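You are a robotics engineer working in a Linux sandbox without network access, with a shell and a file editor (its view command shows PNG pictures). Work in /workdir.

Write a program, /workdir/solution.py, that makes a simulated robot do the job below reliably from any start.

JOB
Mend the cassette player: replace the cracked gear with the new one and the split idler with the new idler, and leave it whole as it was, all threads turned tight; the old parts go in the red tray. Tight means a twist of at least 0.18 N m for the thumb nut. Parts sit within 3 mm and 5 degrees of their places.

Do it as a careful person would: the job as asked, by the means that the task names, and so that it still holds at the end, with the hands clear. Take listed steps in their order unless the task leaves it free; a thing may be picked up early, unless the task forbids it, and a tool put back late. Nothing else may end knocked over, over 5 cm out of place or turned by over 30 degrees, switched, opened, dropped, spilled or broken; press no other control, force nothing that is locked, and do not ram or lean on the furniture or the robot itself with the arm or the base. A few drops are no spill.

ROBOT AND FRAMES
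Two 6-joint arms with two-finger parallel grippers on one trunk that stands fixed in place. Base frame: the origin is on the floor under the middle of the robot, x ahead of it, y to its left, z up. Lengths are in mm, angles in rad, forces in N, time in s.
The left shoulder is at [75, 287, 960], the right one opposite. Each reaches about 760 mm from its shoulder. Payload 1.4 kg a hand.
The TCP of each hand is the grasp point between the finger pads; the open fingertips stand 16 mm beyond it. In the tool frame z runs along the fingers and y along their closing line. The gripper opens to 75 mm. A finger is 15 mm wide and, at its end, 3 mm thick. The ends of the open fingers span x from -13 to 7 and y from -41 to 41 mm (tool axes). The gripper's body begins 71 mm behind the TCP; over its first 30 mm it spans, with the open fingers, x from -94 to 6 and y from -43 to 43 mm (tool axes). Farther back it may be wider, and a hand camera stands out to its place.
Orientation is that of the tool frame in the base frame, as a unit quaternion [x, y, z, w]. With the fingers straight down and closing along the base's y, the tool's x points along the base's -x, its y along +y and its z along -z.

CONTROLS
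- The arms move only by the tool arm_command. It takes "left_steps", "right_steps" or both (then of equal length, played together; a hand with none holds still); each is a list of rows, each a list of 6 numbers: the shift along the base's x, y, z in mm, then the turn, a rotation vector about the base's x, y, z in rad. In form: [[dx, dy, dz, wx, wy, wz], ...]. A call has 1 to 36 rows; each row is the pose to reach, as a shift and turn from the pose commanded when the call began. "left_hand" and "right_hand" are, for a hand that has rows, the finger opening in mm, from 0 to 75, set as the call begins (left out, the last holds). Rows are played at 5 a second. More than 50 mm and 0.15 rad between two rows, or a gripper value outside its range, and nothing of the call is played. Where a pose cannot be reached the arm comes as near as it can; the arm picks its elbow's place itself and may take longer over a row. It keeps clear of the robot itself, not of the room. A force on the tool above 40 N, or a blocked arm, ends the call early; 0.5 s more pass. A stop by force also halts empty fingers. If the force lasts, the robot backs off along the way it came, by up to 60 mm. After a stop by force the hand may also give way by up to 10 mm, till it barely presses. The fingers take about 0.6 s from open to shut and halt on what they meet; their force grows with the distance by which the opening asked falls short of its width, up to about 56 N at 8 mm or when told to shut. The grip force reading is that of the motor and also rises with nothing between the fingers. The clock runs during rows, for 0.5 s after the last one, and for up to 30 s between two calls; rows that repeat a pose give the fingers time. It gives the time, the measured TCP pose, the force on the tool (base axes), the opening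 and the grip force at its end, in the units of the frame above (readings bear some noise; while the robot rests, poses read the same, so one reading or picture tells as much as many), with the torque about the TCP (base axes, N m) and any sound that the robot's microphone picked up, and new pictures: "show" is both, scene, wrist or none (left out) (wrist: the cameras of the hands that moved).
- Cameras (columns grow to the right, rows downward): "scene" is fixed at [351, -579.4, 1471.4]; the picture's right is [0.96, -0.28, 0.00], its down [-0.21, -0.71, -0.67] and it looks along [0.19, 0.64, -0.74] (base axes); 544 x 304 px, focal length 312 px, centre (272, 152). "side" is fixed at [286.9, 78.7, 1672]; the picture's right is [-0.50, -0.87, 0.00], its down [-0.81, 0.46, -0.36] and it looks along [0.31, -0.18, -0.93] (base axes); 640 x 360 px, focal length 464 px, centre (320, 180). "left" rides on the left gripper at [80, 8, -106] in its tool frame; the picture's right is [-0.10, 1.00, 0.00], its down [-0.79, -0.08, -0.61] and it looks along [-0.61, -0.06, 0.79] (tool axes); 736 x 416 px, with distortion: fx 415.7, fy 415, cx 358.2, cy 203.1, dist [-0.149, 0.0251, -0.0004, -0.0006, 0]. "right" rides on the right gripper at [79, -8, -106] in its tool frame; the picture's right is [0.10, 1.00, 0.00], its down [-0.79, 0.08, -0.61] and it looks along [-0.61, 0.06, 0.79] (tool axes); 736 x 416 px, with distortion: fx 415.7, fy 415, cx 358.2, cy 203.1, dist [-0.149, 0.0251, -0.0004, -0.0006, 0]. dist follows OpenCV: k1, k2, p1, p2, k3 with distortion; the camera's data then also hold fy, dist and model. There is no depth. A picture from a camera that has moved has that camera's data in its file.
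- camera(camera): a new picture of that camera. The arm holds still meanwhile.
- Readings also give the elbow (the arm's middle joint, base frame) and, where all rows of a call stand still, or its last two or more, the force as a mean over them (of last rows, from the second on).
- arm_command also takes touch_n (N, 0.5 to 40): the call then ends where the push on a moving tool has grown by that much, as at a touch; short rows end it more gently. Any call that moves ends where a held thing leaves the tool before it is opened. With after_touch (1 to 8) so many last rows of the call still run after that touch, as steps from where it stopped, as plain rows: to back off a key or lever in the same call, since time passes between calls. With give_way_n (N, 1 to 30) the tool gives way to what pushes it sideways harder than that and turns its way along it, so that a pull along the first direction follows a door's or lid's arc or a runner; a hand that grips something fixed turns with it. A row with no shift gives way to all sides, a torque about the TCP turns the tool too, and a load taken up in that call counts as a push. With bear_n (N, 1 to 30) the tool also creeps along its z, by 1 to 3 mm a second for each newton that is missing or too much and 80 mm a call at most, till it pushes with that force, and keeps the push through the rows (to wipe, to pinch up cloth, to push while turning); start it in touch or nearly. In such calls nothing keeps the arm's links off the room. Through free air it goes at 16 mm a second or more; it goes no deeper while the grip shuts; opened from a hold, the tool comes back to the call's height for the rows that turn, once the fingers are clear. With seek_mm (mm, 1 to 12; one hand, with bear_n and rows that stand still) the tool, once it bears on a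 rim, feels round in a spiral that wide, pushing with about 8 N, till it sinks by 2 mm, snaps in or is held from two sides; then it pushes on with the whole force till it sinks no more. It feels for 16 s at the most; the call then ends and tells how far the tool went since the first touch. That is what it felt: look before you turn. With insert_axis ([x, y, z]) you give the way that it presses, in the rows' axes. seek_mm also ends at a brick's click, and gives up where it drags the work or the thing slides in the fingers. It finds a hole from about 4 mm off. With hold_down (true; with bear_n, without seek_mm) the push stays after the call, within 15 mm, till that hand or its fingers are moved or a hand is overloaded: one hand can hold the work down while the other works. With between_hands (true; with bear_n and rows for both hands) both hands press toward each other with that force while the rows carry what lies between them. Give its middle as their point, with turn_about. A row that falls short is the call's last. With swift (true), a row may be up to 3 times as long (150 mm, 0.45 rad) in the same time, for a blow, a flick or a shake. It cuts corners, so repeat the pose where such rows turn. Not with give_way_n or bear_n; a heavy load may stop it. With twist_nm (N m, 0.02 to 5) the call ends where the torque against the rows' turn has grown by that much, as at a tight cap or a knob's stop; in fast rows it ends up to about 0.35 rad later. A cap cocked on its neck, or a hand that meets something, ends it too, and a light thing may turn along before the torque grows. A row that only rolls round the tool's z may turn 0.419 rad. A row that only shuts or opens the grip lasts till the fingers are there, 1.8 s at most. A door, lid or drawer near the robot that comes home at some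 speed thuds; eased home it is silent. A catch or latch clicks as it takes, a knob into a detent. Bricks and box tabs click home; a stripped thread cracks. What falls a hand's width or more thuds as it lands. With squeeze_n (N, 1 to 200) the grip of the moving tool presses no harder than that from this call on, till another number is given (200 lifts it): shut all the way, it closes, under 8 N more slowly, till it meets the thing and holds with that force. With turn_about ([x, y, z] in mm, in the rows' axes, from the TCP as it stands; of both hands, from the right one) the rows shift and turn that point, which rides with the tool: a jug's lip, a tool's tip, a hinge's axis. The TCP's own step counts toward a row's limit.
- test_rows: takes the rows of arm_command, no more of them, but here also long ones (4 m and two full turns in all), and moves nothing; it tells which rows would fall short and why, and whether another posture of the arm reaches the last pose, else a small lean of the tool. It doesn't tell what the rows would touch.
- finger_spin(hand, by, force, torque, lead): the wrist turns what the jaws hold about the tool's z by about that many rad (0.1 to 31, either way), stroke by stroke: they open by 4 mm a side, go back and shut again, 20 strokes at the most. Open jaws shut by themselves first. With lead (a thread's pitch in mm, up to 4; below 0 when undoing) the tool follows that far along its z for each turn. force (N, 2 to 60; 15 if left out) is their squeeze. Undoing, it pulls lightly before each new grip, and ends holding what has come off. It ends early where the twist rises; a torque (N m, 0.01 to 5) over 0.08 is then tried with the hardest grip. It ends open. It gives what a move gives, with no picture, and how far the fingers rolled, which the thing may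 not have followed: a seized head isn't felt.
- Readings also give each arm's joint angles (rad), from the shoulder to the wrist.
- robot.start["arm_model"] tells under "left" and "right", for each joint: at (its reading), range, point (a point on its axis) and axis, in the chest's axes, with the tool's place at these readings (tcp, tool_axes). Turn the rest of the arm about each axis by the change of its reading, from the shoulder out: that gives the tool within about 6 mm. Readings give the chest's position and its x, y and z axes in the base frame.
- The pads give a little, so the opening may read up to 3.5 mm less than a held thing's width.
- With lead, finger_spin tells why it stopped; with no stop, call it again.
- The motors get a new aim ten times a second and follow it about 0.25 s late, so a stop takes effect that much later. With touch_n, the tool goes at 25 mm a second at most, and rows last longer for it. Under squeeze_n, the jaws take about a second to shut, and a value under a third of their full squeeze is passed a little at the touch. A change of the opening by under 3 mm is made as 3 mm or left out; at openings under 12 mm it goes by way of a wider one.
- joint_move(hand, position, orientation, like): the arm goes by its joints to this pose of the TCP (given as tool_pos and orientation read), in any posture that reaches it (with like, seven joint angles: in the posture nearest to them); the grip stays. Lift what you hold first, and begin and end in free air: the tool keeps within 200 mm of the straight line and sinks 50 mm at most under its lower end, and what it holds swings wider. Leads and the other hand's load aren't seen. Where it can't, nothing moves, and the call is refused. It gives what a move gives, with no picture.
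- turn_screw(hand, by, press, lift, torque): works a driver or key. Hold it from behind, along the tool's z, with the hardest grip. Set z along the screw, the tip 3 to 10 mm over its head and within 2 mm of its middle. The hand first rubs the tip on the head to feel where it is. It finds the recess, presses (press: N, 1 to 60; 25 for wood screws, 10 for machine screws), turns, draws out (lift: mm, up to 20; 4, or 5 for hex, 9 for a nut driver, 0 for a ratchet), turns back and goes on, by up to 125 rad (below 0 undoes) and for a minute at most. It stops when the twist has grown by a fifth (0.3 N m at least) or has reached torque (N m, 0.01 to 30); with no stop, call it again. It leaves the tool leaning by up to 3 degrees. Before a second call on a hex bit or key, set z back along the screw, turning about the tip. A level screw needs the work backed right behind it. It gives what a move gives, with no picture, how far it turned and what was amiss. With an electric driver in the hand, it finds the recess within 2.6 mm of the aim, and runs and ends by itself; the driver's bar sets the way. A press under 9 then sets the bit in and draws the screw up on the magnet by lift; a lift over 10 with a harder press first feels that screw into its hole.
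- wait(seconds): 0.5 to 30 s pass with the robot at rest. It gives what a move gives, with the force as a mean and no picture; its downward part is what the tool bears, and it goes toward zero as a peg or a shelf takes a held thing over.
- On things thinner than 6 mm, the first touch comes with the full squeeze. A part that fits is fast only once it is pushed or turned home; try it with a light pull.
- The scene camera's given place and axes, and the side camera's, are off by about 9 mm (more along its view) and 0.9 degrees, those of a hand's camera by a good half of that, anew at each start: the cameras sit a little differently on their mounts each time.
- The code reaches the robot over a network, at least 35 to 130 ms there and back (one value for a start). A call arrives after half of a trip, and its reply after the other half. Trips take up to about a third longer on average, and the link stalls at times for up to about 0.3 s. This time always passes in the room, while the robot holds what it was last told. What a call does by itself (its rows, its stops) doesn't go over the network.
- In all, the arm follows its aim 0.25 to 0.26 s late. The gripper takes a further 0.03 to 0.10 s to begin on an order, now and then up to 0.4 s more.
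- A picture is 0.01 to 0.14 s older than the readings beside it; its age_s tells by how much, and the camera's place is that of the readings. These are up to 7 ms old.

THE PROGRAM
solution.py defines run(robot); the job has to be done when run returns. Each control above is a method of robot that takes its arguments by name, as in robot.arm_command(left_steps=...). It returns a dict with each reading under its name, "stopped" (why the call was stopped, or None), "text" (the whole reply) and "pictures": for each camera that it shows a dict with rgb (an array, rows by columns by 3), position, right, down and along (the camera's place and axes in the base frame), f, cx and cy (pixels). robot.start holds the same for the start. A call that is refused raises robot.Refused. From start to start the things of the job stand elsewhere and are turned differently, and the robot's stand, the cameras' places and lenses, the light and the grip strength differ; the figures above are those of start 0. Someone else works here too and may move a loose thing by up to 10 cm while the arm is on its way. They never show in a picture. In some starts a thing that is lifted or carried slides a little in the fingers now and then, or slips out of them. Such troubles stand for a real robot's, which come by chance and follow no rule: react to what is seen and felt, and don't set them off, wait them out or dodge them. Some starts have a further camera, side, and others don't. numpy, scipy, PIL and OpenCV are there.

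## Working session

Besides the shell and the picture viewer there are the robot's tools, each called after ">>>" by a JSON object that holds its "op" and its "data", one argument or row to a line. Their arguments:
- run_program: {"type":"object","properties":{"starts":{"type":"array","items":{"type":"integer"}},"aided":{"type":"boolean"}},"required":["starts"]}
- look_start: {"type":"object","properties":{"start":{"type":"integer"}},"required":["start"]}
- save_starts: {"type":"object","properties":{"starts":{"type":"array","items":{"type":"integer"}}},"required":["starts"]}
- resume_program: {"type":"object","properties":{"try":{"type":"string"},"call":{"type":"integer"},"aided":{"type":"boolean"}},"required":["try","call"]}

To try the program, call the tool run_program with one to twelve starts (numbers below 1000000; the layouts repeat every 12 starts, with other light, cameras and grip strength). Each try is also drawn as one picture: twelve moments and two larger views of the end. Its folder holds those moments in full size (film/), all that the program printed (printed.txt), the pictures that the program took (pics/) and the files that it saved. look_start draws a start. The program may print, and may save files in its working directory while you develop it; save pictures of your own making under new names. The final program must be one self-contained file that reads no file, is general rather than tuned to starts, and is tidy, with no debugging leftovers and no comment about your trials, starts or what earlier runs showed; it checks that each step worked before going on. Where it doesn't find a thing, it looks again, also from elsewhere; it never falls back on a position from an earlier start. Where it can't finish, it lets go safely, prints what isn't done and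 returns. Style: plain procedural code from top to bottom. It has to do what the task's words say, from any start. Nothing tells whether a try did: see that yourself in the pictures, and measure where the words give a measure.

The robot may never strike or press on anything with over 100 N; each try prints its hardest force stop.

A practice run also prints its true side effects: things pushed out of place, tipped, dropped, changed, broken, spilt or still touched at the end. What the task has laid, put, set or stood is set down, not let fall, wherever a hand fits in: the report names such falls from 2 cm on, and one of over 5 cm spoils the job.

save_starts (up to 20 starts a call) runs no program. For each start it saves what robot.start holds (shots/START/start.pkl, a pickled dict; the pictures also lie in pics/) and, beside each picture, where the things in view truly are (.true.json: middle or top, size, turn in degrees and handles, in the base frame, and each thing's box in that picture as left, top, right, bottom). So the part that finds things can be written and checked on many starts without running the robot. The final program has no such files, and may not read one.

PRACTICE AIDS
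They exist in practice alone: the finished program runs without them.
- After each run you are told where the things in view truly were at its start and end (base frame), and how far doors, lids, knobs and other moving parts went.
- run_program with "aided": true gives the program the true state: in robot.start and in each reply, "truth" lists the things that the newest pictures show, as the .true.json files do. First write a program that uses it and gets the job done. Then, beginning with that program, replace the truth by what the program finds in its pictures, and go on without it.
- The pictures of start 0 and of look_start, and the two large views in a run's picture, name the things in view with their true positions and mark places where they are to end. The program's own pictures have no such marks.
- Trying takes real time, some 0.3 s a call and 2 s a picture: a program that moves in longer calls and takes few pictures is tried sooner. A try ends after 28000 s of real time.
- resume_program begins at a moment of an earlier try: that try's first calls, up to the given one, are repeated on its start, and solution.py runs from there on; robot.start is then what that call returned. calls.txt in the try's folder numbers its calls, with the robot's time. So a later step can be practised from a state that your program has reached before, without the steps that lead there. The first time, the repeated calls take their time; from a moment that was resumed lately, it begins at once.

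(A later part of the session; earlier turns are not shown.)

```bash
cd /workdir && grep "SURPRISE" runs/024_start10/log.txt | cut -c1-400; sed -n '/step 11/,$p' runs/024_start10/log.txt | grep -v "   look\|   sits\|do up [0-9] " | cut -c1-220 | grep -v "see outer" | head -50; echo; sed -n '/step 12/,$p' runs/024_start3/log.txt | grep -v "   look\|   see \|   sits\|do up [0-9] " | cut -c1-220
```

```text
 529 #99 SURPRISE part tip [-65.4   0.7 117.6] ax [-0.1 -0.5] yaw -151 q2 0.93 q5 -1.37 w 5.3 F [4.5, 3.7, 0.4] Mz 0.0 lead [0. 0. 0. 0. 0. 0.] [('thumb nut', [509.0, -61.0, 781.0], -132.0, 180), ('thumb nut', [397.0, -262.0, 747.0], -125.0, 0)]
 849 #159 SURPRISE part tip [-185.8 -110.8   45. ] ax [-5.4  0.1] yaw 178 q2 1.05 q5 -0.53 w 48.5 F [0.7, -0.3, 0.2] Mz -0.02 lead [ 0.9  1.5 -3.7  0.1  0.5  0.1] [('idler', [348.0, -22.0, 744.0], 156.0, 0), ('split idler', [553.0, -356.0, 748.0], -68.0, 0)]
1379 #250 SURPRISE part tip [195.6 -58.5   6.9] ax [-0.2 -0.3] yaw 89 q2 1.83 q5 0.04 w 24.1 F [-0.9, 0.4, -0.2] Mz 0.0 lead [ 1.6 -0.2  2.4 -0.2 -0.2 -0.9] [('thumb nut', [394.0, -322.0, 747.0], -61.0, 180), ('thumb nut', [463.0, -196.0, 808.0], -146.0, 0)]
1406 #255 SURPRISE part tip [194.1 -58.9  13. ] ax [-0.5 -0.1] yaw 90 q2 1.83 q5 0.04 w 2.8 F [8.1, -1.5, -2.5] Mz -0.04 lead [0. 0. 0. 0. 0. 0.] [('thumb nut', [396.0, -322.0, 747.0], -66.0, 180), ('thumb nut', [463.0, -196.0, 808.0], -146.0, 0)]
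1416 #259 SURPRISE part tip [50.9 19.9 79.8] ax [-0.3  0.1] yaw 92 q2 1.09 q5 0.31 w 39.0 F [1.1, 0.7, 1.5] Mz -0.01 lead [ 0.7  2.2 -2.  -0.1 -0.1  0.3] [('thumb nut', [396.0, -322.0, 747.0], -66.0, 180), ('thumb nut', [463.0, -196.0, 808.0], -146.0, 0)]
1448 #275 SURPRISE part tip [195.  -57.2   7.1] ax [-0.2 -0. ] yaw 90 q2 1.83 q5 0.04 w 24.1 F [0.9, 0.4, 1.0] Mz 0.0 lead [ 1.7  1.6  1.9 -0.1 -0.6  0.3] [('thumb nut', [395.0, -322.0, 747.0], -60.0, 180), ('thumb nut', [463.0, -196.0, 808.0], -146.0, 0)]
1473 #281 SURPRISE part tip [193.4 -57.6   6. ] ax [-0.3 -0.2] yaw 90 q2 1.83 q5 0.04 w 24.1 F [2.2, 0.5, -0.5] Mz 0.04 lead [ 2.7  0.4  1.7 -0.1 -0.7  0.2] [('thumb nut', [395.0, -321.0, 747.0], -60.0, 180), ('thumb nut', [463.0, -196.0, 808.0], -146.0, 0)]
1065 #211 === step 11 mount outer thumb nut call 715
1065 #211 take outer thumb nut right pitch 0.0 cost 1.0 d 331 turn -0.0
1080 #213    floor True -0.2 -0.2 [-0.4  2.3 -7.8]
1087 #214    held [ 0.2  0.1 24.1] tip [135.2 -60.7   8.7] ax [ 0.2 -0.1] yaw 100 q2 1.83 q5 0.04 w 24.2 F [0.5, 0.5, 0.5] Mz -0.02 lead [ 0.8  2.3  0.8 -0.1 -0.2 -0.1]
1099 #218    hover 0 [ 0.4 -0.1  2.1] [0. 0.] [1.3 2.9 3.8] held [ 0.3  0.  24.1]
1102 #218    on [-0.2  0.5 -2.5] [ 1.1  2.4 -3.6]
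1104 #218    nut on [0.1 1.  6.2] [  0.8   2.6 -10.3]
1315 #241    do up 10 up 1.0 False tip [64.9  1.3 69.4] ax [ 0.7 -0.1] yaw 23 q2 1.53 q5 1.44 w 23.9 F [-6.2, -0.2, 1.2] Mz 0.1 lead [-0.3  4.  -2.4  0.3  0.3 -0.1] TRUE 809.0 82.0
1332 #243    do up 11 up 0.5 False tip [66.   1.7 69.7] ax [-0.1 -0.2] yaw 23 q2 1.52 q5 1.42 w 23.9 F [2.4, 1.3, 0.7] Mz 0.0 lead [ 0.3  1.8 -3.   0.1  0.2 -0.6] TRUE 809.0 -87.0
1348 #245 SAID stopped in row 10 (right hand): the torque grew by the amount asked; the commanded pose is now the measured one
1348 #245    do up 12 up 0.1 True tip [64.2  2.3 67.7] ax [-0.2  0.6] yaw 133 q2 1.31 q5 -0.35 w 23.9 F [-0.4, 0.8, 0.7] Mz 0.0 lead [0. 0. 0. 0. 0. 0.] TRUE 808.0 -149.0
1355 #247 SAID stopped in row 3 (right hand): the torque grew by the amount asked; the commanded pose is now the measured one
1355 #247    do up 13 up 0.0 True tip [64.8  0.5 66.4] ax [-0.6  0. ] yaw -169 q2 1.52 q5 -1.31 w 23.9 F [5.2, 3.1, 0.6] Mz -0.09 lead [0. 0. 0. 0. 0. 0.] TRUE 808.0 -146.0
1358 #247 === step 12 mount inner thumb nut call 877
1358 #247 take inner thumb nut right pitch 0.0 cost 1.0 d 328 turn -0.0
1364 #248    see inner thumb nut 0.69 0.57 0.69 0.57 [ 2.  -0.8 -2.4  0.   0.   0. ]
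1366 #249    see inner thumb nut 0.69 0.53 0.69 0.53 [ 0.2  0.3 -0.7  0.   0.   0. ]
1372 #249    floor True 6.8 0.2 [ 1.9  0.7 -6.6]
1379 #250    see inner thumb nut 0.40 0.37 0.40 0.35 [-3.4  0.2 -0.   0.  -0.   0. ]
1379 #250 SURPRISE part tip [195.6 -58.5   6.9] ax [-0.2 -0.3] yaw 89 q2 1.83 q5 0.04 w 24.1 F [-0.9, 0.4, -0.2] Mz 0.0 lead [ 1.6 -0.2  2.4 -0.2 -0.2 -0.9] [('thumb nut', [394.0, -322.0, 747.0], -61.0, 180), ('thumb nut
1385 #251    see inner thumb nut 0.54 0.62 [ 2.9  0.1 -0.9  0.   0.   0. ]
1385 #252    see inner thumb nut 0.61 0.29 [-2.6 -0.9  2.4  0.  -0.  -0. ]
1385 #252 pick out inner thumb nut [('0.62', array([ 367.5, -305.8,  739.1])), ('0.61', array([ 467. , -171.7,  774.4]))]
1385 #252 take inner thumb nut right pitch 0.0 cost 1.0 d 325 turn 0.0
1389 #253    see inner thumb nut 0.66 0.54 0.66 0.54 [ 3.6  1.  -3.8  0.   0.   0. ]
1391 #254    see inner thumb nut 0.68 0.56 0.68 0.56 [ 0.5 -0.2 -1.2 -0.   0.   0. ]
1398 #254    floor True 6.2 0.2 [ 0.4  1.5 -8.7]
1405 #255    see inner thumb nut 0.42 0.30 0.42 0.31 [-2.7  0.3  0.  -0.  -0.   0. ]
1405 #255    held [ 3.7 -0.2 24. ] tip [194.7 -58.2   7.4] ax [-0.5 -0.1] yaw 90 q2 1.83 q5 0.04 w 24.1 F [0.5, -0.6, 0.7] Mz 0.01 lead [ 0.3 -0.1  1.6 -0.2  0.1 -1.1]
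1406 #255 SAID stopped in row 3 (right hand): the held thing left the tool; the commanded pose is now the measured one
1406 #255 SURPRISE part tip [194.1 -58.9  13. ] ax [-0.5 -0.1] yaw 90 q2 1.83 q5 0.04 w 2.8 F [8.1, -1.5, -2.5] Mz -0.04 lead [0. 0. 0. 0. 0. 0.] [('thumb nut', [396.0, -322.0, 747.0], -66.0, 180), ('thumb nut', [463.0, 
1412 #256    see inner thumb nut 0.57 0.61 [ 3.1 -0.9 -0.7  0.   0.   0. ]
1412 #257    see inner thumb nut 0.62 0.30 [-3.  -1.5  2.1  0.  -0.  -0. ]
1412 #258    see inner thumb nut 0.18 0.41 [ 2.   2.4  0.6  0.   0.  -0. ]
1412 #258 pick out inner thumb nut [('0.62', array([ 467.3, -172. ,  774.1])), ('0.61', array([ 368.4, -304.8,  739.3])), ('0.41', array([ 361.3, -172.6,  766.6]))]
1412 #258 take inner thumb nut right pitch 0.0 cost 15.7 d 431 turn -0.3
1416 #259    see inner thumb nut 0.11 0.09 0.33 0.22 [-5.3 -9.1 -0.1 -0.  -0.  -0. ]
1416 #259 SURPRISE part tip [50.9 19.9 79.8] ax [-0.3  0.1] yaw 92 q2 1.09 q5 0.31 w 39.0 F [1.1, 0.7, 1.5] Mz -0.01 lead [ 0.7  2.2 -2.  -0.1 -0.1  0.3] [('thumb nut', [396.0, -322.0, 747.0], -66.0, 180), ('thumb nut', 
1420 #260    see inner thumb nut 0.27 0.50 [ 0.8 -1.9 -0.3 -0.   0.   0. ]
1420 #261    see inner thumb nut 0.27 0.39 [ 1.6  0.8 -0.2  0.   0.   0. ]
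1420 #262    see inner thumb nut 0.12 0.30 [-0.7  1.2  0.1 -0.  -0.  -0. ]
1420 #263    see inner thumb nut 0.14 0.27 [ 1.4  1.3 -0.7  0.   0.   0. ]
1420 #263 pick out inner thumb nut [('0.50', array([507.1, -85.3, 771.7])), ('0.39', array([380.4, -57.1, 765.8])), ('0.30', array([378.1, -79.3, 766.1]))]
1423 #264    see inner thumb nut 0.17 0.33 [ 0.2  3.  -0.1  0.   0.   0. ]
1423 #265    see inner thumb nut 0.24 0.35 [-0.9  2.8  0.8 -0.   0.  -0. ]
1423 #266    see inner thumb nut 0.13 0.38 [-0.8  2.   0.4  0.   0.  -0. ]
1423 #267    see inner thumb nut 0.55 0.55 [ 0.6  1.7  0.2 -0.  -0.  -0. ]
1423 #268    see inner thumb nut 0.11 0.37 [-1.5  1.7 -0.2 -0.   0.   0. ]
1423 #268 pick out inner thumb nut [('0.55', array([ 454.3, -167.2,  772.2])), ('0.38', array([383.9, -84.5, 766.4])), ('0.37', array([ 375.8, -147.7,  765.8]))]
1428 #269    see inner thumb nut 0.70 0.60 [ 0.4 -2.7 -1.1  0.  -0.   0. ]

1361 #224 === step 12 mount inner thumb nut call 838
1361 #224 take inner thumb nut right pitch 0.0 cost 0.8 d 339 turn -0.0
1376 #226    floor True -0.0 -0.4 [-0.6  0.  -6.4]
1382 #227    held [-0.4 -0.  23.1] tip [ -54.1 -141.7    6.5] ax [-0.7  0.3] yaw 120 q2 1.81 q5 -0.01 w 24.1 F [-0.7, -0.5, -0.7] Mz 0.0 lead [ 1.3  0.8  2.  -0.2 -0.1 -0.4]
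1399 #231    hover 0 [-1.   2.3  6.5] [0. 0.] [ 0.7 -0.   1.5] held [-0.3  0.1 23.1]
1403 #231    on [-0.3  0.1 -4.2] [ 1.5  0.5 -3.8]
1404 #231    nut on [-0.1  0.1  5.5] [ 1.5  0.8 -7.5]
1618 #254    do up 10 up 2.0 False tip [-64.5   1.8  68.5] ax [1.  0.3] yaw 28 q2 1.09 q5 1.40 w 24.1 F [11.0, 5.5, -0.2] Mz 0.09 lead [ 0.4  1.5  3.2  0.4  0.4 -0.7] TRUE 809.0 -89.0
1637 #256    do up 11 up 1.6 False tip [-64.2   1.4  70.2] ax [ 1.1 -0.6] yaw 28 q2 1.06 q5 1.39 w 24.1 F [5.2, 3.0, 0.8] Mz 0.05 lead [ 1.4  1.1  2.8  0.4  0.2 -1. ] TRUE 809.0 100.0
1658 #258 SAID stopped in row 19 (right hand): the torque grew by the amount asked; the commanded pose is now the measured one
1658 #258    do up 12 up 1.1 True tip [-64.5   2.6  65.3] ax [0.6 1.5] yaw 80 q2 0.82 q5 0.53 w 23.8 F [-5.0, -3.5, -0.9] Mz -0.14 lead [0. 0. 0. 0. 0. 0.] TRUE 808.0 -7.0
1669 #260 SAID stopped in row 3 (right hand): the torque grew by the amount asked; the commanded pose is now the measured one
1669 #260    do up 13 up 0.7 True tip [-64.7   0.5  67. ] ax [0.4 0.1] yaw -168 q2 1.06 q5 -1.29 w 23.8 F [0.0, 2.5, 1.1] Mz -0.17 lead [0. 0. 0. 0. 0. 0.] TRUE 808.0 -8.0
1673 #260 === step 13 check_scrap cracked gear call 1012
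1677 #261 check cracked gear 0.6467213114754098 [-62.7]
1677 #261 === step 14 check_scrap split idler call 1014
1679 #262 check split idler 0.7114026236125126 [-40.2]
1679 #262 === step 15 put_back None call 1016
1679 #262 shift right 0 0.0 0.4234716013650001 [41.8 11.3  0.   0.   0.   0.5]
1694 #265   drag [43.3 14.  -0.7  0.4 -0.2  0.4] lead [ 2.2  3.4 21.4  0.2 -0.1 -0.8]
1698 #266   drag [36.6 14.1 -6.8  1.8 -5.4 -0.2] lead [32.4 15.2 15.4  4.  -6.9 -1.5]
1698 #266 REFUSED row 8 steps farther than a row can; nothing moved
1698 #266 SURPRISE way tip [-32.1  -0.2  50.8] ax [ 2.6 -2.6] yaw 0 q2 0.97 q5 1.79 w 21.2 F [-9.3, -4.2, -3.5] Mz -0.16 lead [32.4 15.2 15.4  4.  -6.9 -1.5] []
1707 #267 find player 0.79
1707 #267 shift right 0 0.0 0.3839922559615352 [38.9 13.   0.   0.   0.  -0.7]
1724 #270   drag [39.9 15.6 -0.6  0.5 -0.3 -0.4] lead [ 2.   1.3 21.6  0.1 -0.2 -0.8]
1727 #271   drag [35.3 14.5 -6.5  1.7 -5.2 -0.6] lead [32.  13.9 15.8  3.5 -6.7 -1.7]
1730 #272   drag [-15.4  -6.1  -1.4   0.6  -1.2  -0.4] lead [36.4 16.6  6.7  4.4 -6.9 -2. ]
1733 #273   drag [-15.2  -6.1  -0.3   0.2   0.2  -0.6] lead [23.3 11.3  7.9  3.2 -4.8 -2.4]
1737 #274   drag [-14.1  -6.1  -0.3   0.3   0.2  -0.5] lead [ 9.8  5.5  8.2  1.6 -1.8 -2.5]
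1740 #275   drag [-13.1  -6.2  -0.5   0.3   0.1  -0.6] lead [-2.6 -0.4  8.   0.2  1.  -2.8]
1743 #276   drag [-8.6 -3.6 -0.9  0.2  0.4  0.6] lead [-11.1  -3.8   7.8  -0.8   2.9  -2.2]
1746 #277   drag [-4.9 -1.8 -1.   0.2  0.4  1.8] lead [-16.9  -5.7   7.8  -1.3   3.7  -1.1]
1750 #278   drag [-4.6 -1.8 -1.8  0.   1.3  1.7] lead [-21.5  -7.5   7.   -1.8   4.6   0.5]
1753 #279   drag [-3.6 -1.3 -2.6 -0.1  1.9  1.5] lead [-25.2  -8.9   6.2  -2.1   5.    1.9]
1764 #280 END cpu 36 calls 1075 pics 173
```

```bash
cd /workdir && cat b.sh && wc -l src2/* && cat src2/a.py
```

```text
#!/bin/bash
cd /workdir/src2
if [ "$1" = final ]; then cat a.py b.py c.py | grep -v '  # dev$' > ../solution.py; else cat a.py b.py c.py dev.py "$@" > ../solution.py; fi
python3 -c "import ast;ast.parse(open('../solution.py').read())"
  462 src2/a.py
  500 src2/b.py
  499 src2/c.py
   86 src2/dev.py
 1547 total
"""Mend the cassette player: swap its gear and idler, close it up tight and put the old parts in the red tray.

Lengths are in mm and angles in rad, and a pose is a 4 x 4 matrix. The arms read their own poses only roughly, so each
arm first calibrates itself on the player, and every grasp and insertion is aimed with the hand camera by fitting the
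outlines of the things to the picture. A step that meets a surprise frees the hand, looks again and starts over.
"""
from types import SimpleNamespace

import cv2
import numpy as np
from scipy.ndimage import gaussian_filter1d
from scipy.optimize import least_squares
from scipy.spatial import cKDTree
from scipy.spatial.transform import Rotation

TABLE = 740.0                 # height of the table top
CLEAR = TABLE + 118           # the TCP travels at this height or above
PLATE = 32.0                  # height of the player's deck plate over the table
CASE = (-160, 90, -70, 70)    # the player's case about the reel's axis: x from, to, y from, to
BODY = (-160, 90, -88, 70)    # the same with its row of keys
TRAYS = {'red': (160, 130, 25), 'blue': (240, 170, 12)}
JOINTS = [0, 1, 3, 4, 5, 6]   # the joints that move, among the seven readings
FLEX = 1.3                    # how far the arm bends under a light touch
STROKE = 3.0                  # turn of one stroke on a thumb nut
THREAD = 6.0                  # how far a thumb nut runs on its stud
TIGHT = 0.3                   # twist for the thumb nuts in N m, well over the 0.18 that is asked
FULL = 200                    # squeeze_n that leaves the grip unlimited

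# Colour of a thing against its surroundings, as a direction in RGB; ANY takes every contrast.
ANY, LIGHT, DARK = (0, 0, 0), (.58, .58, .58), (-.58, -.58, -.58)
BRASS, BLUE, GREEN, STEEL = (.9, .3, -1.2), (-1., -.2, 1.2), (-1., 1.2, -.6), (-.4, .2, 1.2)

# How far a thing may be from where it is expected: along x, y, z and about them.
ROUGHLY = (15, 15, 15, .07, .07, .07)
LYING = (6, 6, 1.5, .004, .004, .08)
FLAT = (4, 4, .1, .003, .003, .05)
PINNED = (.4, .4, 4, .01, .01, .01)
IN_HAND = (2, 2, .1, .02, .02, .03)

# Outline of a finger in the tool frame, with y counted from its pad.
FINGER = np.array([[-31.5, .6, -18.4], [-5.2, -.05, 14.6], [5.6, .35, 16],
                   [6.75, 2.6, 15.2], [6.8, 7.4, -12], [6.9, 12.6, -24.9]])


class Surprise(Exception):
    """The 'part', the 'player', the 'tray' or the 'way' is not as expected; the step can be tried again."""


class Trouble(Exception):
    """The job cannot go on."""


# ---------------------------------------------------------------- poses

inv = np.linalg.inv


def frame(place=(0, 0, 0), turn=(0, 0, 0)):
    T = np.eye(4)
    T[:3, :3] = cv2.Rodrigues(np.array(turn, float))[0]
    T[:3, 3] = place
    return T


def put(T, points):
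    return np.asarray(points, float) @ T[:3, :3].T + T[:3, 3]


def gap(A, B):
    """Shift and turn, in the outer axes, that lead from pose A to pose B."""
    return np.r_[B[:3, 3] - A[:3, 3], Rotation.from_matrix(B[:3, :3] @ A[:3, :3].T).as_rotvec()]


def shifted(T, move):
    return frame(T[:3, 3] + move[:3], move[3:]) @ frame(-T[:3, 3]) @ T


def blend(A, B, share):
    return shifted(A, gap(A, B) * share)


def raised(T, by):
    return frame([0, 0, by]) @ T


def spun(T, angle):
    return T @ frame(turn=[0, 0, angle])


def heading(T):
    return np.arctan2(T[1, 0], T[0, 0])


def level(T, height=TABLE):
    return frame([*T[:2, 3], height], [0, 0, heading(T)])


def apart(A, B):
    """About how far the rim of the player moves between two poses."""
    move = gap(A, B)
    return np.linalg.norm(move[:2]) + 150 * abs(move[5])


def down(place, yaw, pitch=0.0):
    """Tool pose with the fingers down, their tips tilted by pitch toward the direction yaw."""
    return frame(place, [0, 0, yaw]) @ frame(turn=[0, -pitch, 0]) @ np.diag([-1., 1, -1, 1])


def at_height(xy, z):
    return np.c_[xy, np.broadcast_to(z, len(xy))]


# ---------------------------------------------------------------- shapes of the things

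def drum(x, y, radius, z0, z1, tint=None, count=None):
    """Upright cylinder, as points on its outline with their outward normals; without a tint it only hides things."""
    angles = np.linspace(0, 2 * np.pi, count or int(10 + 2.5 * radius), endpoint=False)
    out = np.c_[np.cos(angles), np.sin(angles)]
    return dict(xy=[x, y] + radius * out, out=out, z0=z0, z1=z1, tint=tint)


def face(x, radius, z, tint, count=None):
    """Round patch or hole on top of a part."""
    return drum(x, 0, radius, z + .02, z + .02, tint, count)


def slab(x0, x1, y0, y1, z0, z1, tint=None):
    corners = np.array([[x0, y0], [x1, y0], [x1, y1], [x0, y1], [x0, y0]], float)
    xy, out = [], []
    for a, b in zip(corners, corners[1:]):
        length = np.linalg.norm(b - a)
        way, count = (b - a) / length, int(2 + length / 3)
        xy.append(np.linspace(a + way, b - way, count))
        out.append(np.tile([way[1], -way[0]], (count, 1)))
    return dict(xy=np.vstack(xy), out=np.vstack(out), z0=z0, z1=z1, tint=tint)


def moved(solids, T):
    return [dict(s, xy=s['xy'] @ T[:2, :2].T + T[:2, 3], out=s['out'] @ T[:2, :2].T,
                 z0=s['z0'] + T[2, 3], z1=s['z1'] + T[2, 3]) for s in solids]


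def box_rim(T, box, z=0.0):
    return put(T, at_height(slab(*box, 0, 0)['xy'][::2], z))


def box_distance(T, box, points):
    """Distance on the table from a box at pose T; below zero inside it."""
    xy = put(inv(T), at_height(np.atleast_2d(points)[:, :2], TABLE))[:, :2]
    beyond = np.maximum(np.array(box)[::2] - xy, xy - np.array(box)[1::2])
    return np.linalg.norm(np.maximum(beyond, 0), axis=1) + np.minimum(beyond.max(1), 0)


def new_part(name, solids, size, grip, seat, pin, along=0.0, threaded=False, fitted=True):
    """A part is size wide and is gripped with the fingertips grip over its foot, along from its middle.

    It belongs at seat in the player, over a pin whose top is at height pin. It is either fitted (a nut: up over its
    seat), or in a hand, or it lies at place.
    """
    return SimpleNamespace(name=name, solids=solids, size=size, grip=grip, seat=frame(seat), pin=pin, along=along,
                           threaded=threaded, fitted=fitted, up=0.0, place=None, wrong=[])


def describe_player(job):
    job.deck = [slab(-153.9, 83.7, -63.5, 63.4, 31.9, 31.9, LIGHT), slab(-150.8, -70.9, 12.1, 60, 31.9, 32.8, GREEN),
                drum(-118.8, -26, 30.9, 31.9, 36.1, DARK), drum(-39, 46.8, 13.6, 32, 46)]
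    job.deck += [drum(x, y, 2.3, 31.9, 33.2, STEEL) for x, y in ((76.2, -57), (-75.2, -56.9), (76, 57.8))]
    job.deck += [drum(x, 0, 5.8, 31.9, 53, BRASS) for x in (-65, 65)]
    nut = [drum(0, 0, 12.6, 4, 14, BRASS), face(0, 3.05, 14, DARK, 10)]
    bar = [slab(-78, 78, -11, 11, 0, 8, ANY), face(-65, 3.7, 8, ANY), face(0, 3.1, 8, ANY), face(65, 3.7, 8, ANY)]
    bore = face(0, 2.3, 9.1, DARK, 16)
    gear = [drum(0, 0, 21.2, 0, 9), face(0, 21.2, 9, ANY), bore]
    idler = [drum(0, 0, 17.5, 0, 9, DARK), face(0, 11.6, 9, BRASS), bore]
    gear_seat, idler_seat = (-24.1, -22, 33), (20.5, 20.3, 33)
    job.nuts = [new_part(name, nut, 25, 6.5, (x, 0, 61), 71, threaded=True)
                for name, x in (('outer thumb nut', 65), ('inner thumb nut', -65))]
    job.bar = new_part('bridge bar', bar, 22, 1.5, (0, 0, 53), 71, along=14)
    job.reel = new_part('reel wheel', [drum(0, 0, 25.1, 11, 18.4, BLUE)], 50, 11, (0, 0, 33), 59)
    job.old = [new_part('cracked gear', [drum(0, 0, 20.9, 0, 9, BRASS)], 42, 1, gear_seat, 45.5),
               new_part('split idler', [drum(0, 0, 17.5, 0, 9, ANY), idler[1]], 35, 1, idler_seat, 45.5)]
    job.new = [new_part('new gear', gear, 42, 1, gear_seat, 45.5, fitted=False),
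               new_part('new idler', idler, 35, 1, idler_seat, 45.5, fitted=False)]
    job.parts = job.nuts + [job.bar, job.reel] + job.old + job.new


def player_solids(job):
    return job.deck + [s for p in job.parts if p.fitted for s in moved(p.solids, raised(p.seat, p.up))]


def pose_of(arm, part):
    return arm.player @ raised(part.seat, part.up) if part.fitted else part.place


def spine(part, T):
    """Points on top of a part such that discs of its width about them cover it."""
    return put(T, [[x, 0, part.solids[0]['z1']] for x in (np.linspace(-68, 68, 9) if part.along else [0])])


def other_parts(job, part):
    return [p for p in job.parts if p is not part and (p.fitted or p.place is not None)]


# ---------------------------------------------------------------- fitting outlines to a picture

def project(pic, points):
    """Pixels of points given in the camera's frame."""
    depth = np.maximum(points[..., 2], 1.0)
    x, y = points[..., 0] / depth, points[..., 1] / depth
    k1, k2, p1, p2, k3 = pic.get('dist', np.zeros(5))
    r2 = x * x + y * y
    gain = 1 + r2 * (k1 + r2 * (k2 + r2 * k3))
    u = x * gain + 2 * p1 * x * y + p2 * (r2 + 2 * x * x)
    v = y * gain + 2 * p2 * x * y + p1 * (r2 + 2 * y * y)
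    return np.stack([pic['f'] * u + pic['cx'], pic.get('fy', pic['f']) * v + pic['cy']], -1)


def paint(image, pixels, value, margin=7):
    hull = cv2.convexHull(np.clip(pixels, -3000, 3000).astype(np.int32))
    cv2.fillConvexPoly(image, hull, value)
    cv2.polylines(image, [hull], True, value, margin)


def outline(pic, T, solid):
    return project(pic, put(T, np.vstack([at_height(solid['xy'], solid[z]) for z in ('z0', 'z1')])))


def edges(pic, T, solids, hidden):
    """Rows of point, tangent and tint for the outline points of solids at pose T that the camera can see."""
    eye = inv(T)[:2, 3]
    top = np.full(hidden.shape, -1e4, np.float32)
    rows = []
    for s in sorted(solids, key=lambda s: s['z1']):
        paint(top, outline(pic, T, s), float(s['z1']))
        if s['tint'] is not None:
            near = ((eye - s['xy']) * s['out']).sum(1) > 0
            rows.append(np.c_[at_height(s['xy'], np.where(near, s['z0'], s['z1'])),
                              at_height(s['out'][:, ::-1] * [-1, 1], 0),
                              np.tile([*s['tint'], s['z1']], (len(near), 1))])
    top[hidden] = 1e4
    rows = np.vstack(rows)
    pixels = project(pic, put(T, rows[:, :3]))
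    inside = (pixels > 4).all(1) & (pixels < np.array(top.shape[::-1]) - 5).all(1)
    rows, (u, v) = rows[inside], pixels[inside].astype(int).T
    return rows[top[v, u] <= rows[:, 9] + .01]


def edge_hits(image, pixels, normals, tints, reach, span):
    """Offsets along each normal at which the colour steps the right way, and how much each of them counts."""
    offsets = np.arange(-reach, reach + .01, .5)
    profile = 0
    for aside in np.linspace(-span, span, 5):
        line = (pixels + aside * normals[:, ::-1] * [1, -1])[:, None] + offsets[:, None] * normals[:, None]
        profile += cv2.remap(image, line.astype(np.float32), None, cv2.INTER_LINEAR, None, cv2.BORDER_REPLICATE) / 5
    slope = 2 * gaussian_filter1d(profile, 2.0, axis=1, order=1)
    step = np.where(tints[:, None].any(2), -(slope * tints[:, None]).sum(2), np.linalg.norm(slope, axis=2))
    step /= gaussian_filter1d(profile.mean(2), 4.0, axis=1) + 25
    before, here, after = step[:, :-2], step[:, 1:-1], step[:, 2:]
    peak = (here > before) & (here >= after) & (here > .012)
    fine = (before - after) / np.minimum(2 * (before - 2 * here + after), -1e-9)
    return offsets[1:-1] + .5 * np.clip(fine, -1, 1), peak * np.minimum(here / .06, 1) ** 2


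def fit(pic, guess, edges_at, spread, reach, span=1.5):
    """Move a pose in the camera's frame until its edges lie on those of the picture, searching reach pixels wide.

    Gives the pose, the share of edge points that found an edge, and the information matrix.
    """
    image = pic['rgb'].astype(np.float32)
    prior = np.diag(1 / np.square(spread))
    x = np.zeros(6)
    while True:
        T = guess @ frame(x[:3], x[3:])
        rows = edges_at(T)
        if len(rows) < 8:
            return T, 0.0, prior
        pixels = project(pic, put(T, rows[:, :3]))
        along = project(pic, put(T, rows[:, :3] + .1 * rows[:, 3:6])) - pixels
        normals = along[:, ::-1] * [-1, 1] / np.linalg.norm(along, axis=1, keepdims=True)
        nudged = [project(pic, put(guess @ frame(y[:3], y[3:]), rows[:, :3])) for y in x + 1e-4 * np.eye(6)]
        J = ((nudged - pixels) * normals).sum(2).T / 1e-4
        offsets, strength = edge_hits(image, pixels, normals, rows[:, 6:9], reach + 3, span)
        change = np.zeros(6)
        for sigma in np.geomspace(reach / 2, max(reach / 6, .6), 8):
            votes = strength * np.exp(-.5 * ((offsets - (J @ change)[:, None]) / sigma) ** 2)
            total = votes.sum(1)
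            aim, weight = (votes * offsets).sum(1) / (total + 1e-9), total / (total + .15)
            information = J.T @ (J * weight[:, None]) / (2 * sigma) ** 2
            change = np.linalg.solve(information + prior, J.T @ (weight * aim) / (2 * sigma) ** 2 - prior @ x)
        x = x + change
        if reach <= 3:
            DEV.dbg = pic, pixels + normals * aim[:, None], weight  # dev
            return guess @ frame(x[:3], x[3:]), weight.mean(), information
        reach = max(3, reach / 2)


def fit_solids(view, solids, guess, spread, reach, span=1.5):
    """As fit, for solids that are expected at a pose in the room."""
    T, quality, information = fit(view.pic, inv(view.cam) @ guess,
                                  lambda T: edges(view.pic, T, solids, view.hidden), spread, reach, span)
    return view.cam @ T, quality, information


def fit_part(view, part, guess, spread, reaches, doubt=.15):
    """Best pose and quality for a part; a fit that ignores its colours counts less by doubt."""
    plain = [dict(s, tint=s['tint'] and ANY) for s in part.solids]
    fits = []
    for reach in reaches:
        for solids, less in ((part.solids, 0), (plain, doubt)):
            T, quality, _ = fit_solids(view, solids, guess, spread, reach, 3)
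            fits.append((T, quality - less))
            DEV.fits.append((quality - less, DEV.dbg, gap(guess, T)))  # dev
    DEV.best(part.name)  # dev
    return max(fits, key=lambda f: f[1])


def finger_edges(opening):
    rows = []
    for side in (1, -1):
        corners = (FINGER + [0, opening / 2, 0]) * [1, side, 1]
        for a, b, count in zip(corners, corners[1:], (14, 5, 3, 12, 8)):
            way = (a - b) * side / np.linalg.norm(b - a)
            rows.append(np.c_[a + np.linspace(.12, .88, count)[:, None] * (b - a), np.tile([*way, *DARK], (count, 1))])
    return np.vstack(rows)


def finger_mask(pic, mount, opening):
    mask = np.zeros(pic['rgb'].shape[:2], np.uint8)
    root = np.array([FINGER[0], FINGER[4], [7, 0, -12], [7, 28, -58], [7, 30, -72], [-70, 0, -72], [7, 0, -72]])
    pieces = [(piece + [0, opening / 2, 0]) * [1, side, 1] for piece in (FINGER[:5], root) for side in (1, -1)]
    for piece in pieces + [[[7, y, z] for y in np.linspace(-70, 70, 9) for z in (-59, -90)]]:
        paint(mask, project(pic, put(inv(mount), piece)), 1)
    return mask > 0


# ---------------------------------------------------------------- finding things in a picture

def top_view(view, centre, half, grain):
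    """A level patch about centre as seen from above: its colours, where it is visible, and its points."""
    x, y = np.meshgrid(*(np.arange(-h, h + .01, grain) for h in half))
    points = np.stack([x, y, 0 * x], -1) + centre
    ahead = put(inv(view.cam), points)
    pixels = project(view.pic, ahead).astype(np.float32)
    seen = (cv2.remap((~view.hidden).astype(np.uint8), pixels, None, cv2.INTER_NEAREST) > 0) & (ahead[..., 2] > 20)
    blur = max(.3, .4 * grain * view.pic['f'] / np.linalg.norm(view.cam[:3, 3] - centre))
    smooth = cv2.GaussianBlur(view.pic['rgb'].astype(np.float32), (0, 0), blur)
    return cv2.remap(smooth, pixels, None, cv2.INTER_LINEAR, None, cv2.BORDER_REPLICATE), seen, points


def mosaic(views, centre, half, slant=9.0):
    """Median of the top views, each used only where its camera looks down steeply enough."""
    layers = []
    for view in views:
        rgb, seen, points = top_view(view, np.array(centre, float), half, 3.0)
        seen &= np.linalg.norm(points[..., :2] - view.cam[:2, 3], axis=2) < slant * (view.cam[2, 3] - centre[2])
        layers.append(np.ma.array(rgb, mask=np.repeat(~seen[..., None], 3, 2)))
    return np.ma.median(np.ma.stack(layers), 0).filled(0), points


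def hues(rgb):
    """Redness, blueness and brightness, little changed by the strength of the light."""
    r, g, b = np.moveaxis(np.asarray(rgb, np.float32), -1, 0)
    total = r + g + b + 30
    return np.stack([(r - g) / total, (b - (r + g) / 2) / total, .15 * np.log(total)], -1)


def coloured(rgb, name):
    r, g, b = np.moveaxis(rgb / (rgb.sum(-1, keepdims=True) + 30), -1, 0)
    return {'red': (r - g > .17) & (g - b < .06),
            'blue': (b - r > .11) & (b - g > .06),
            'green': (g - r > .07) & (g - b > .01)}[name]


def patches(mask, points):
    """The connected areas of a mask as points on the table, largest first."""
    mask = cv2.morphologyEx(mask.astype(np.uint8), cv2.MORPH_OPEN, np.ones((3, 3), np.uint8))
    count, labels = cv2.connectedComponents(mask)
    return sorted((points[labels == k][:, :2] for k in range(1, count)), key=len, reverse=True)


def rectangle(points):
    centre, sides, angle = cv2.minAreaRect(points.astype(np.float32))
    return frame([*centre, TABLE], [0, 0, np.radians(angle + 90 * (sides[1] > sides[0]))]), np.sort(sides)[::-1]


def peaks(score, count, radius):
    found = []
    for _ in range(count):
        _, best, _, pixel = cv2.minMaxLoc(score)
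        found.append((best, pixel))
        cv2.circle(score, pixel, radius, -1, -1)
    return found


def spot_player(view, centre):
    """Rough poses for the player, best first, from matching a coloured sketch of it at every turn."""
    grain, limit = 4.0, np.float32([.08, .1, 9])
    x, y = np.meshgrid(np.arange(-174, 105, grain), np.arange(-99, 85, grain))
    sketch = np.tile(np.float32([50, 100, 80]), x.shape + (1,))
    for x0, x1, y0, y1, colour in ((*CASE, (55, 55, 60)), (-154, 84, -63, 63, (130, 127, 108)),
                                   (-151, -71, 12, 60, (45, 105, 55)), (-72, -49, -88, -70, (170, 60, 60)),
                                   (-47, 70, -88, -70, (180, 180, 180))):
        sketch[(x > x0) & (x < x1) & (y > y0) & (y < y1)] = colour
    for x0, y0, radius, colour in ((-119, -26, 31, (60, 60, 65)), (-24, -22, 21, (170, 140, 70)),
                                   (0, 0, 25, (100, 110, 135))):
        sketch[np.hypot(x - x0, y - y0) < radius] = colour
    sketch = cv2.GaussianBlur(np.clip(hues(sketch), -limit, limit), (0, 0), 1.0)
    rgb, seen, _ = top_view(view, centre, (440, 440), grain)
    scene = np.clip(hues(rgb), -limit, limit)
    scene[~seen] = scene[seen].mean(0) if seen.any() else 0
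    middle = (len(scene) - 1) / 2
    found, poses = [], []
    for degrees in range(0, 360, 4):
        turned = cv2.warpAffine(scene, cv2.getRotationMatrix2D((middle, middle), degrees, 1), scene.shape[:2],
                                borderMode=cv2.BORDER_REPLICATE)
        for score, pixel in peaks(cv2.matchTemplate(turned, sketch, cv2.TM_CCOEFF_NORMED), 3, 12):
            origin = (np.array(pixel) - middle) * grain - [x[0, 0], y[0, 0]]
            found.append((score, frame(centre, [0, 0, np.radians(degrees)]) @ frame([*origin, -PLATE])))
    for _, T in sorted(found, key=lambda f: -f[0]):
        if len(poses) < 8 and all(apart(T, other) > 55 for other in poses):
            poses.append(T)
    return poses


def spot_part(view, part, centre, half):
    """Rough poses for a part that lies flat at the height of centre, from matching the directions of its edges."""
    grain = 1.5
    rgb, seen, points = top_view(view, np.add(centre, [0, 0, part.solids[0]['z1']]), (half, half), grain)
    smooth = cv2.GaussianBlur(np.log(rgb + 25), (0, 0), 1.0)
    slope = np.gradient(smooth, axis=1) + 1j * np.gradient(smooth, axis=0)
    field = (slope ** 2).sum(2) / ((np.abs(slope) ** 2).sum(2) + .003) * seen
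    found = []
    for yaw in np.arange(0, np.pi, .05) if part.along else [0]:
        rims = moved([s for s in part.solids if np.ptp(s['xy']) > 10], frame(turn=[0, 0, yaw]))
        cells = np.round(np.vstack([s['xy'] for s in rims]) / grain).astype(int)
        normals = np.vstack([s['out'] for s in rims]) @ [1, 1j]
        reach = np.abs(cells).max()
        kernel = np.zeros((2 * reach + 1,) * 2, complex)
        np.add.at(kernel, (cells[:, 1] + reach, cells[:, 0] + reach), normals ** 2 / len(normals))
        score = sum(cv2.filter2D(f(field).astype(np.float32), -1, f(kernel), borderType=cv2.BORDER_CONSTANT)
                    for f in (np.real, np.imag))
        found += [(best, frame([*points[v, u, :2], centre[2]], [0, 0, yaw])) for best, (u, v) in peaks(score, 5, 8)]
    return [T for score, T in sorted(found, key=lambda f: -f[0])[:5] if score > .3]


def spot_tray(views, name):
    """The tray of that colour, or None."""
    length, breadth, height = TRAYS[name]
    for slant in (1.0, 1.4):
        rgb, points = mosaic(views, [450, 0, TABLE + height], (360, 600), slant)
        for patch in patches(coloured(rgb, name), points)[:3]:
            T, sides = rectangle(patch)
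            log('tray', name, slant, T[:2, 3], sides)  # dev
            if np.abs(sides - [length, breadth]).max() < 28:
                return SimpleNamespace(pose=T, box=np.array([-length, length, -breadth, breadth]) / 2, height=height)
    return None


def red_under(view, part, place):
    """Whether the red tray's floor shows at and around place."""
    rgb, seen, _ = top_view(view, place[:3, 3], (part.size / 2 + 8,) * 2, 2.0)
    log('   red', coloured(rgb, 'red')[seen].sum(), seen.sum(), seen.size)  # dev
    return coloured(rgb, 'red')[seen].sum() >= .6 * seen.sum()
```

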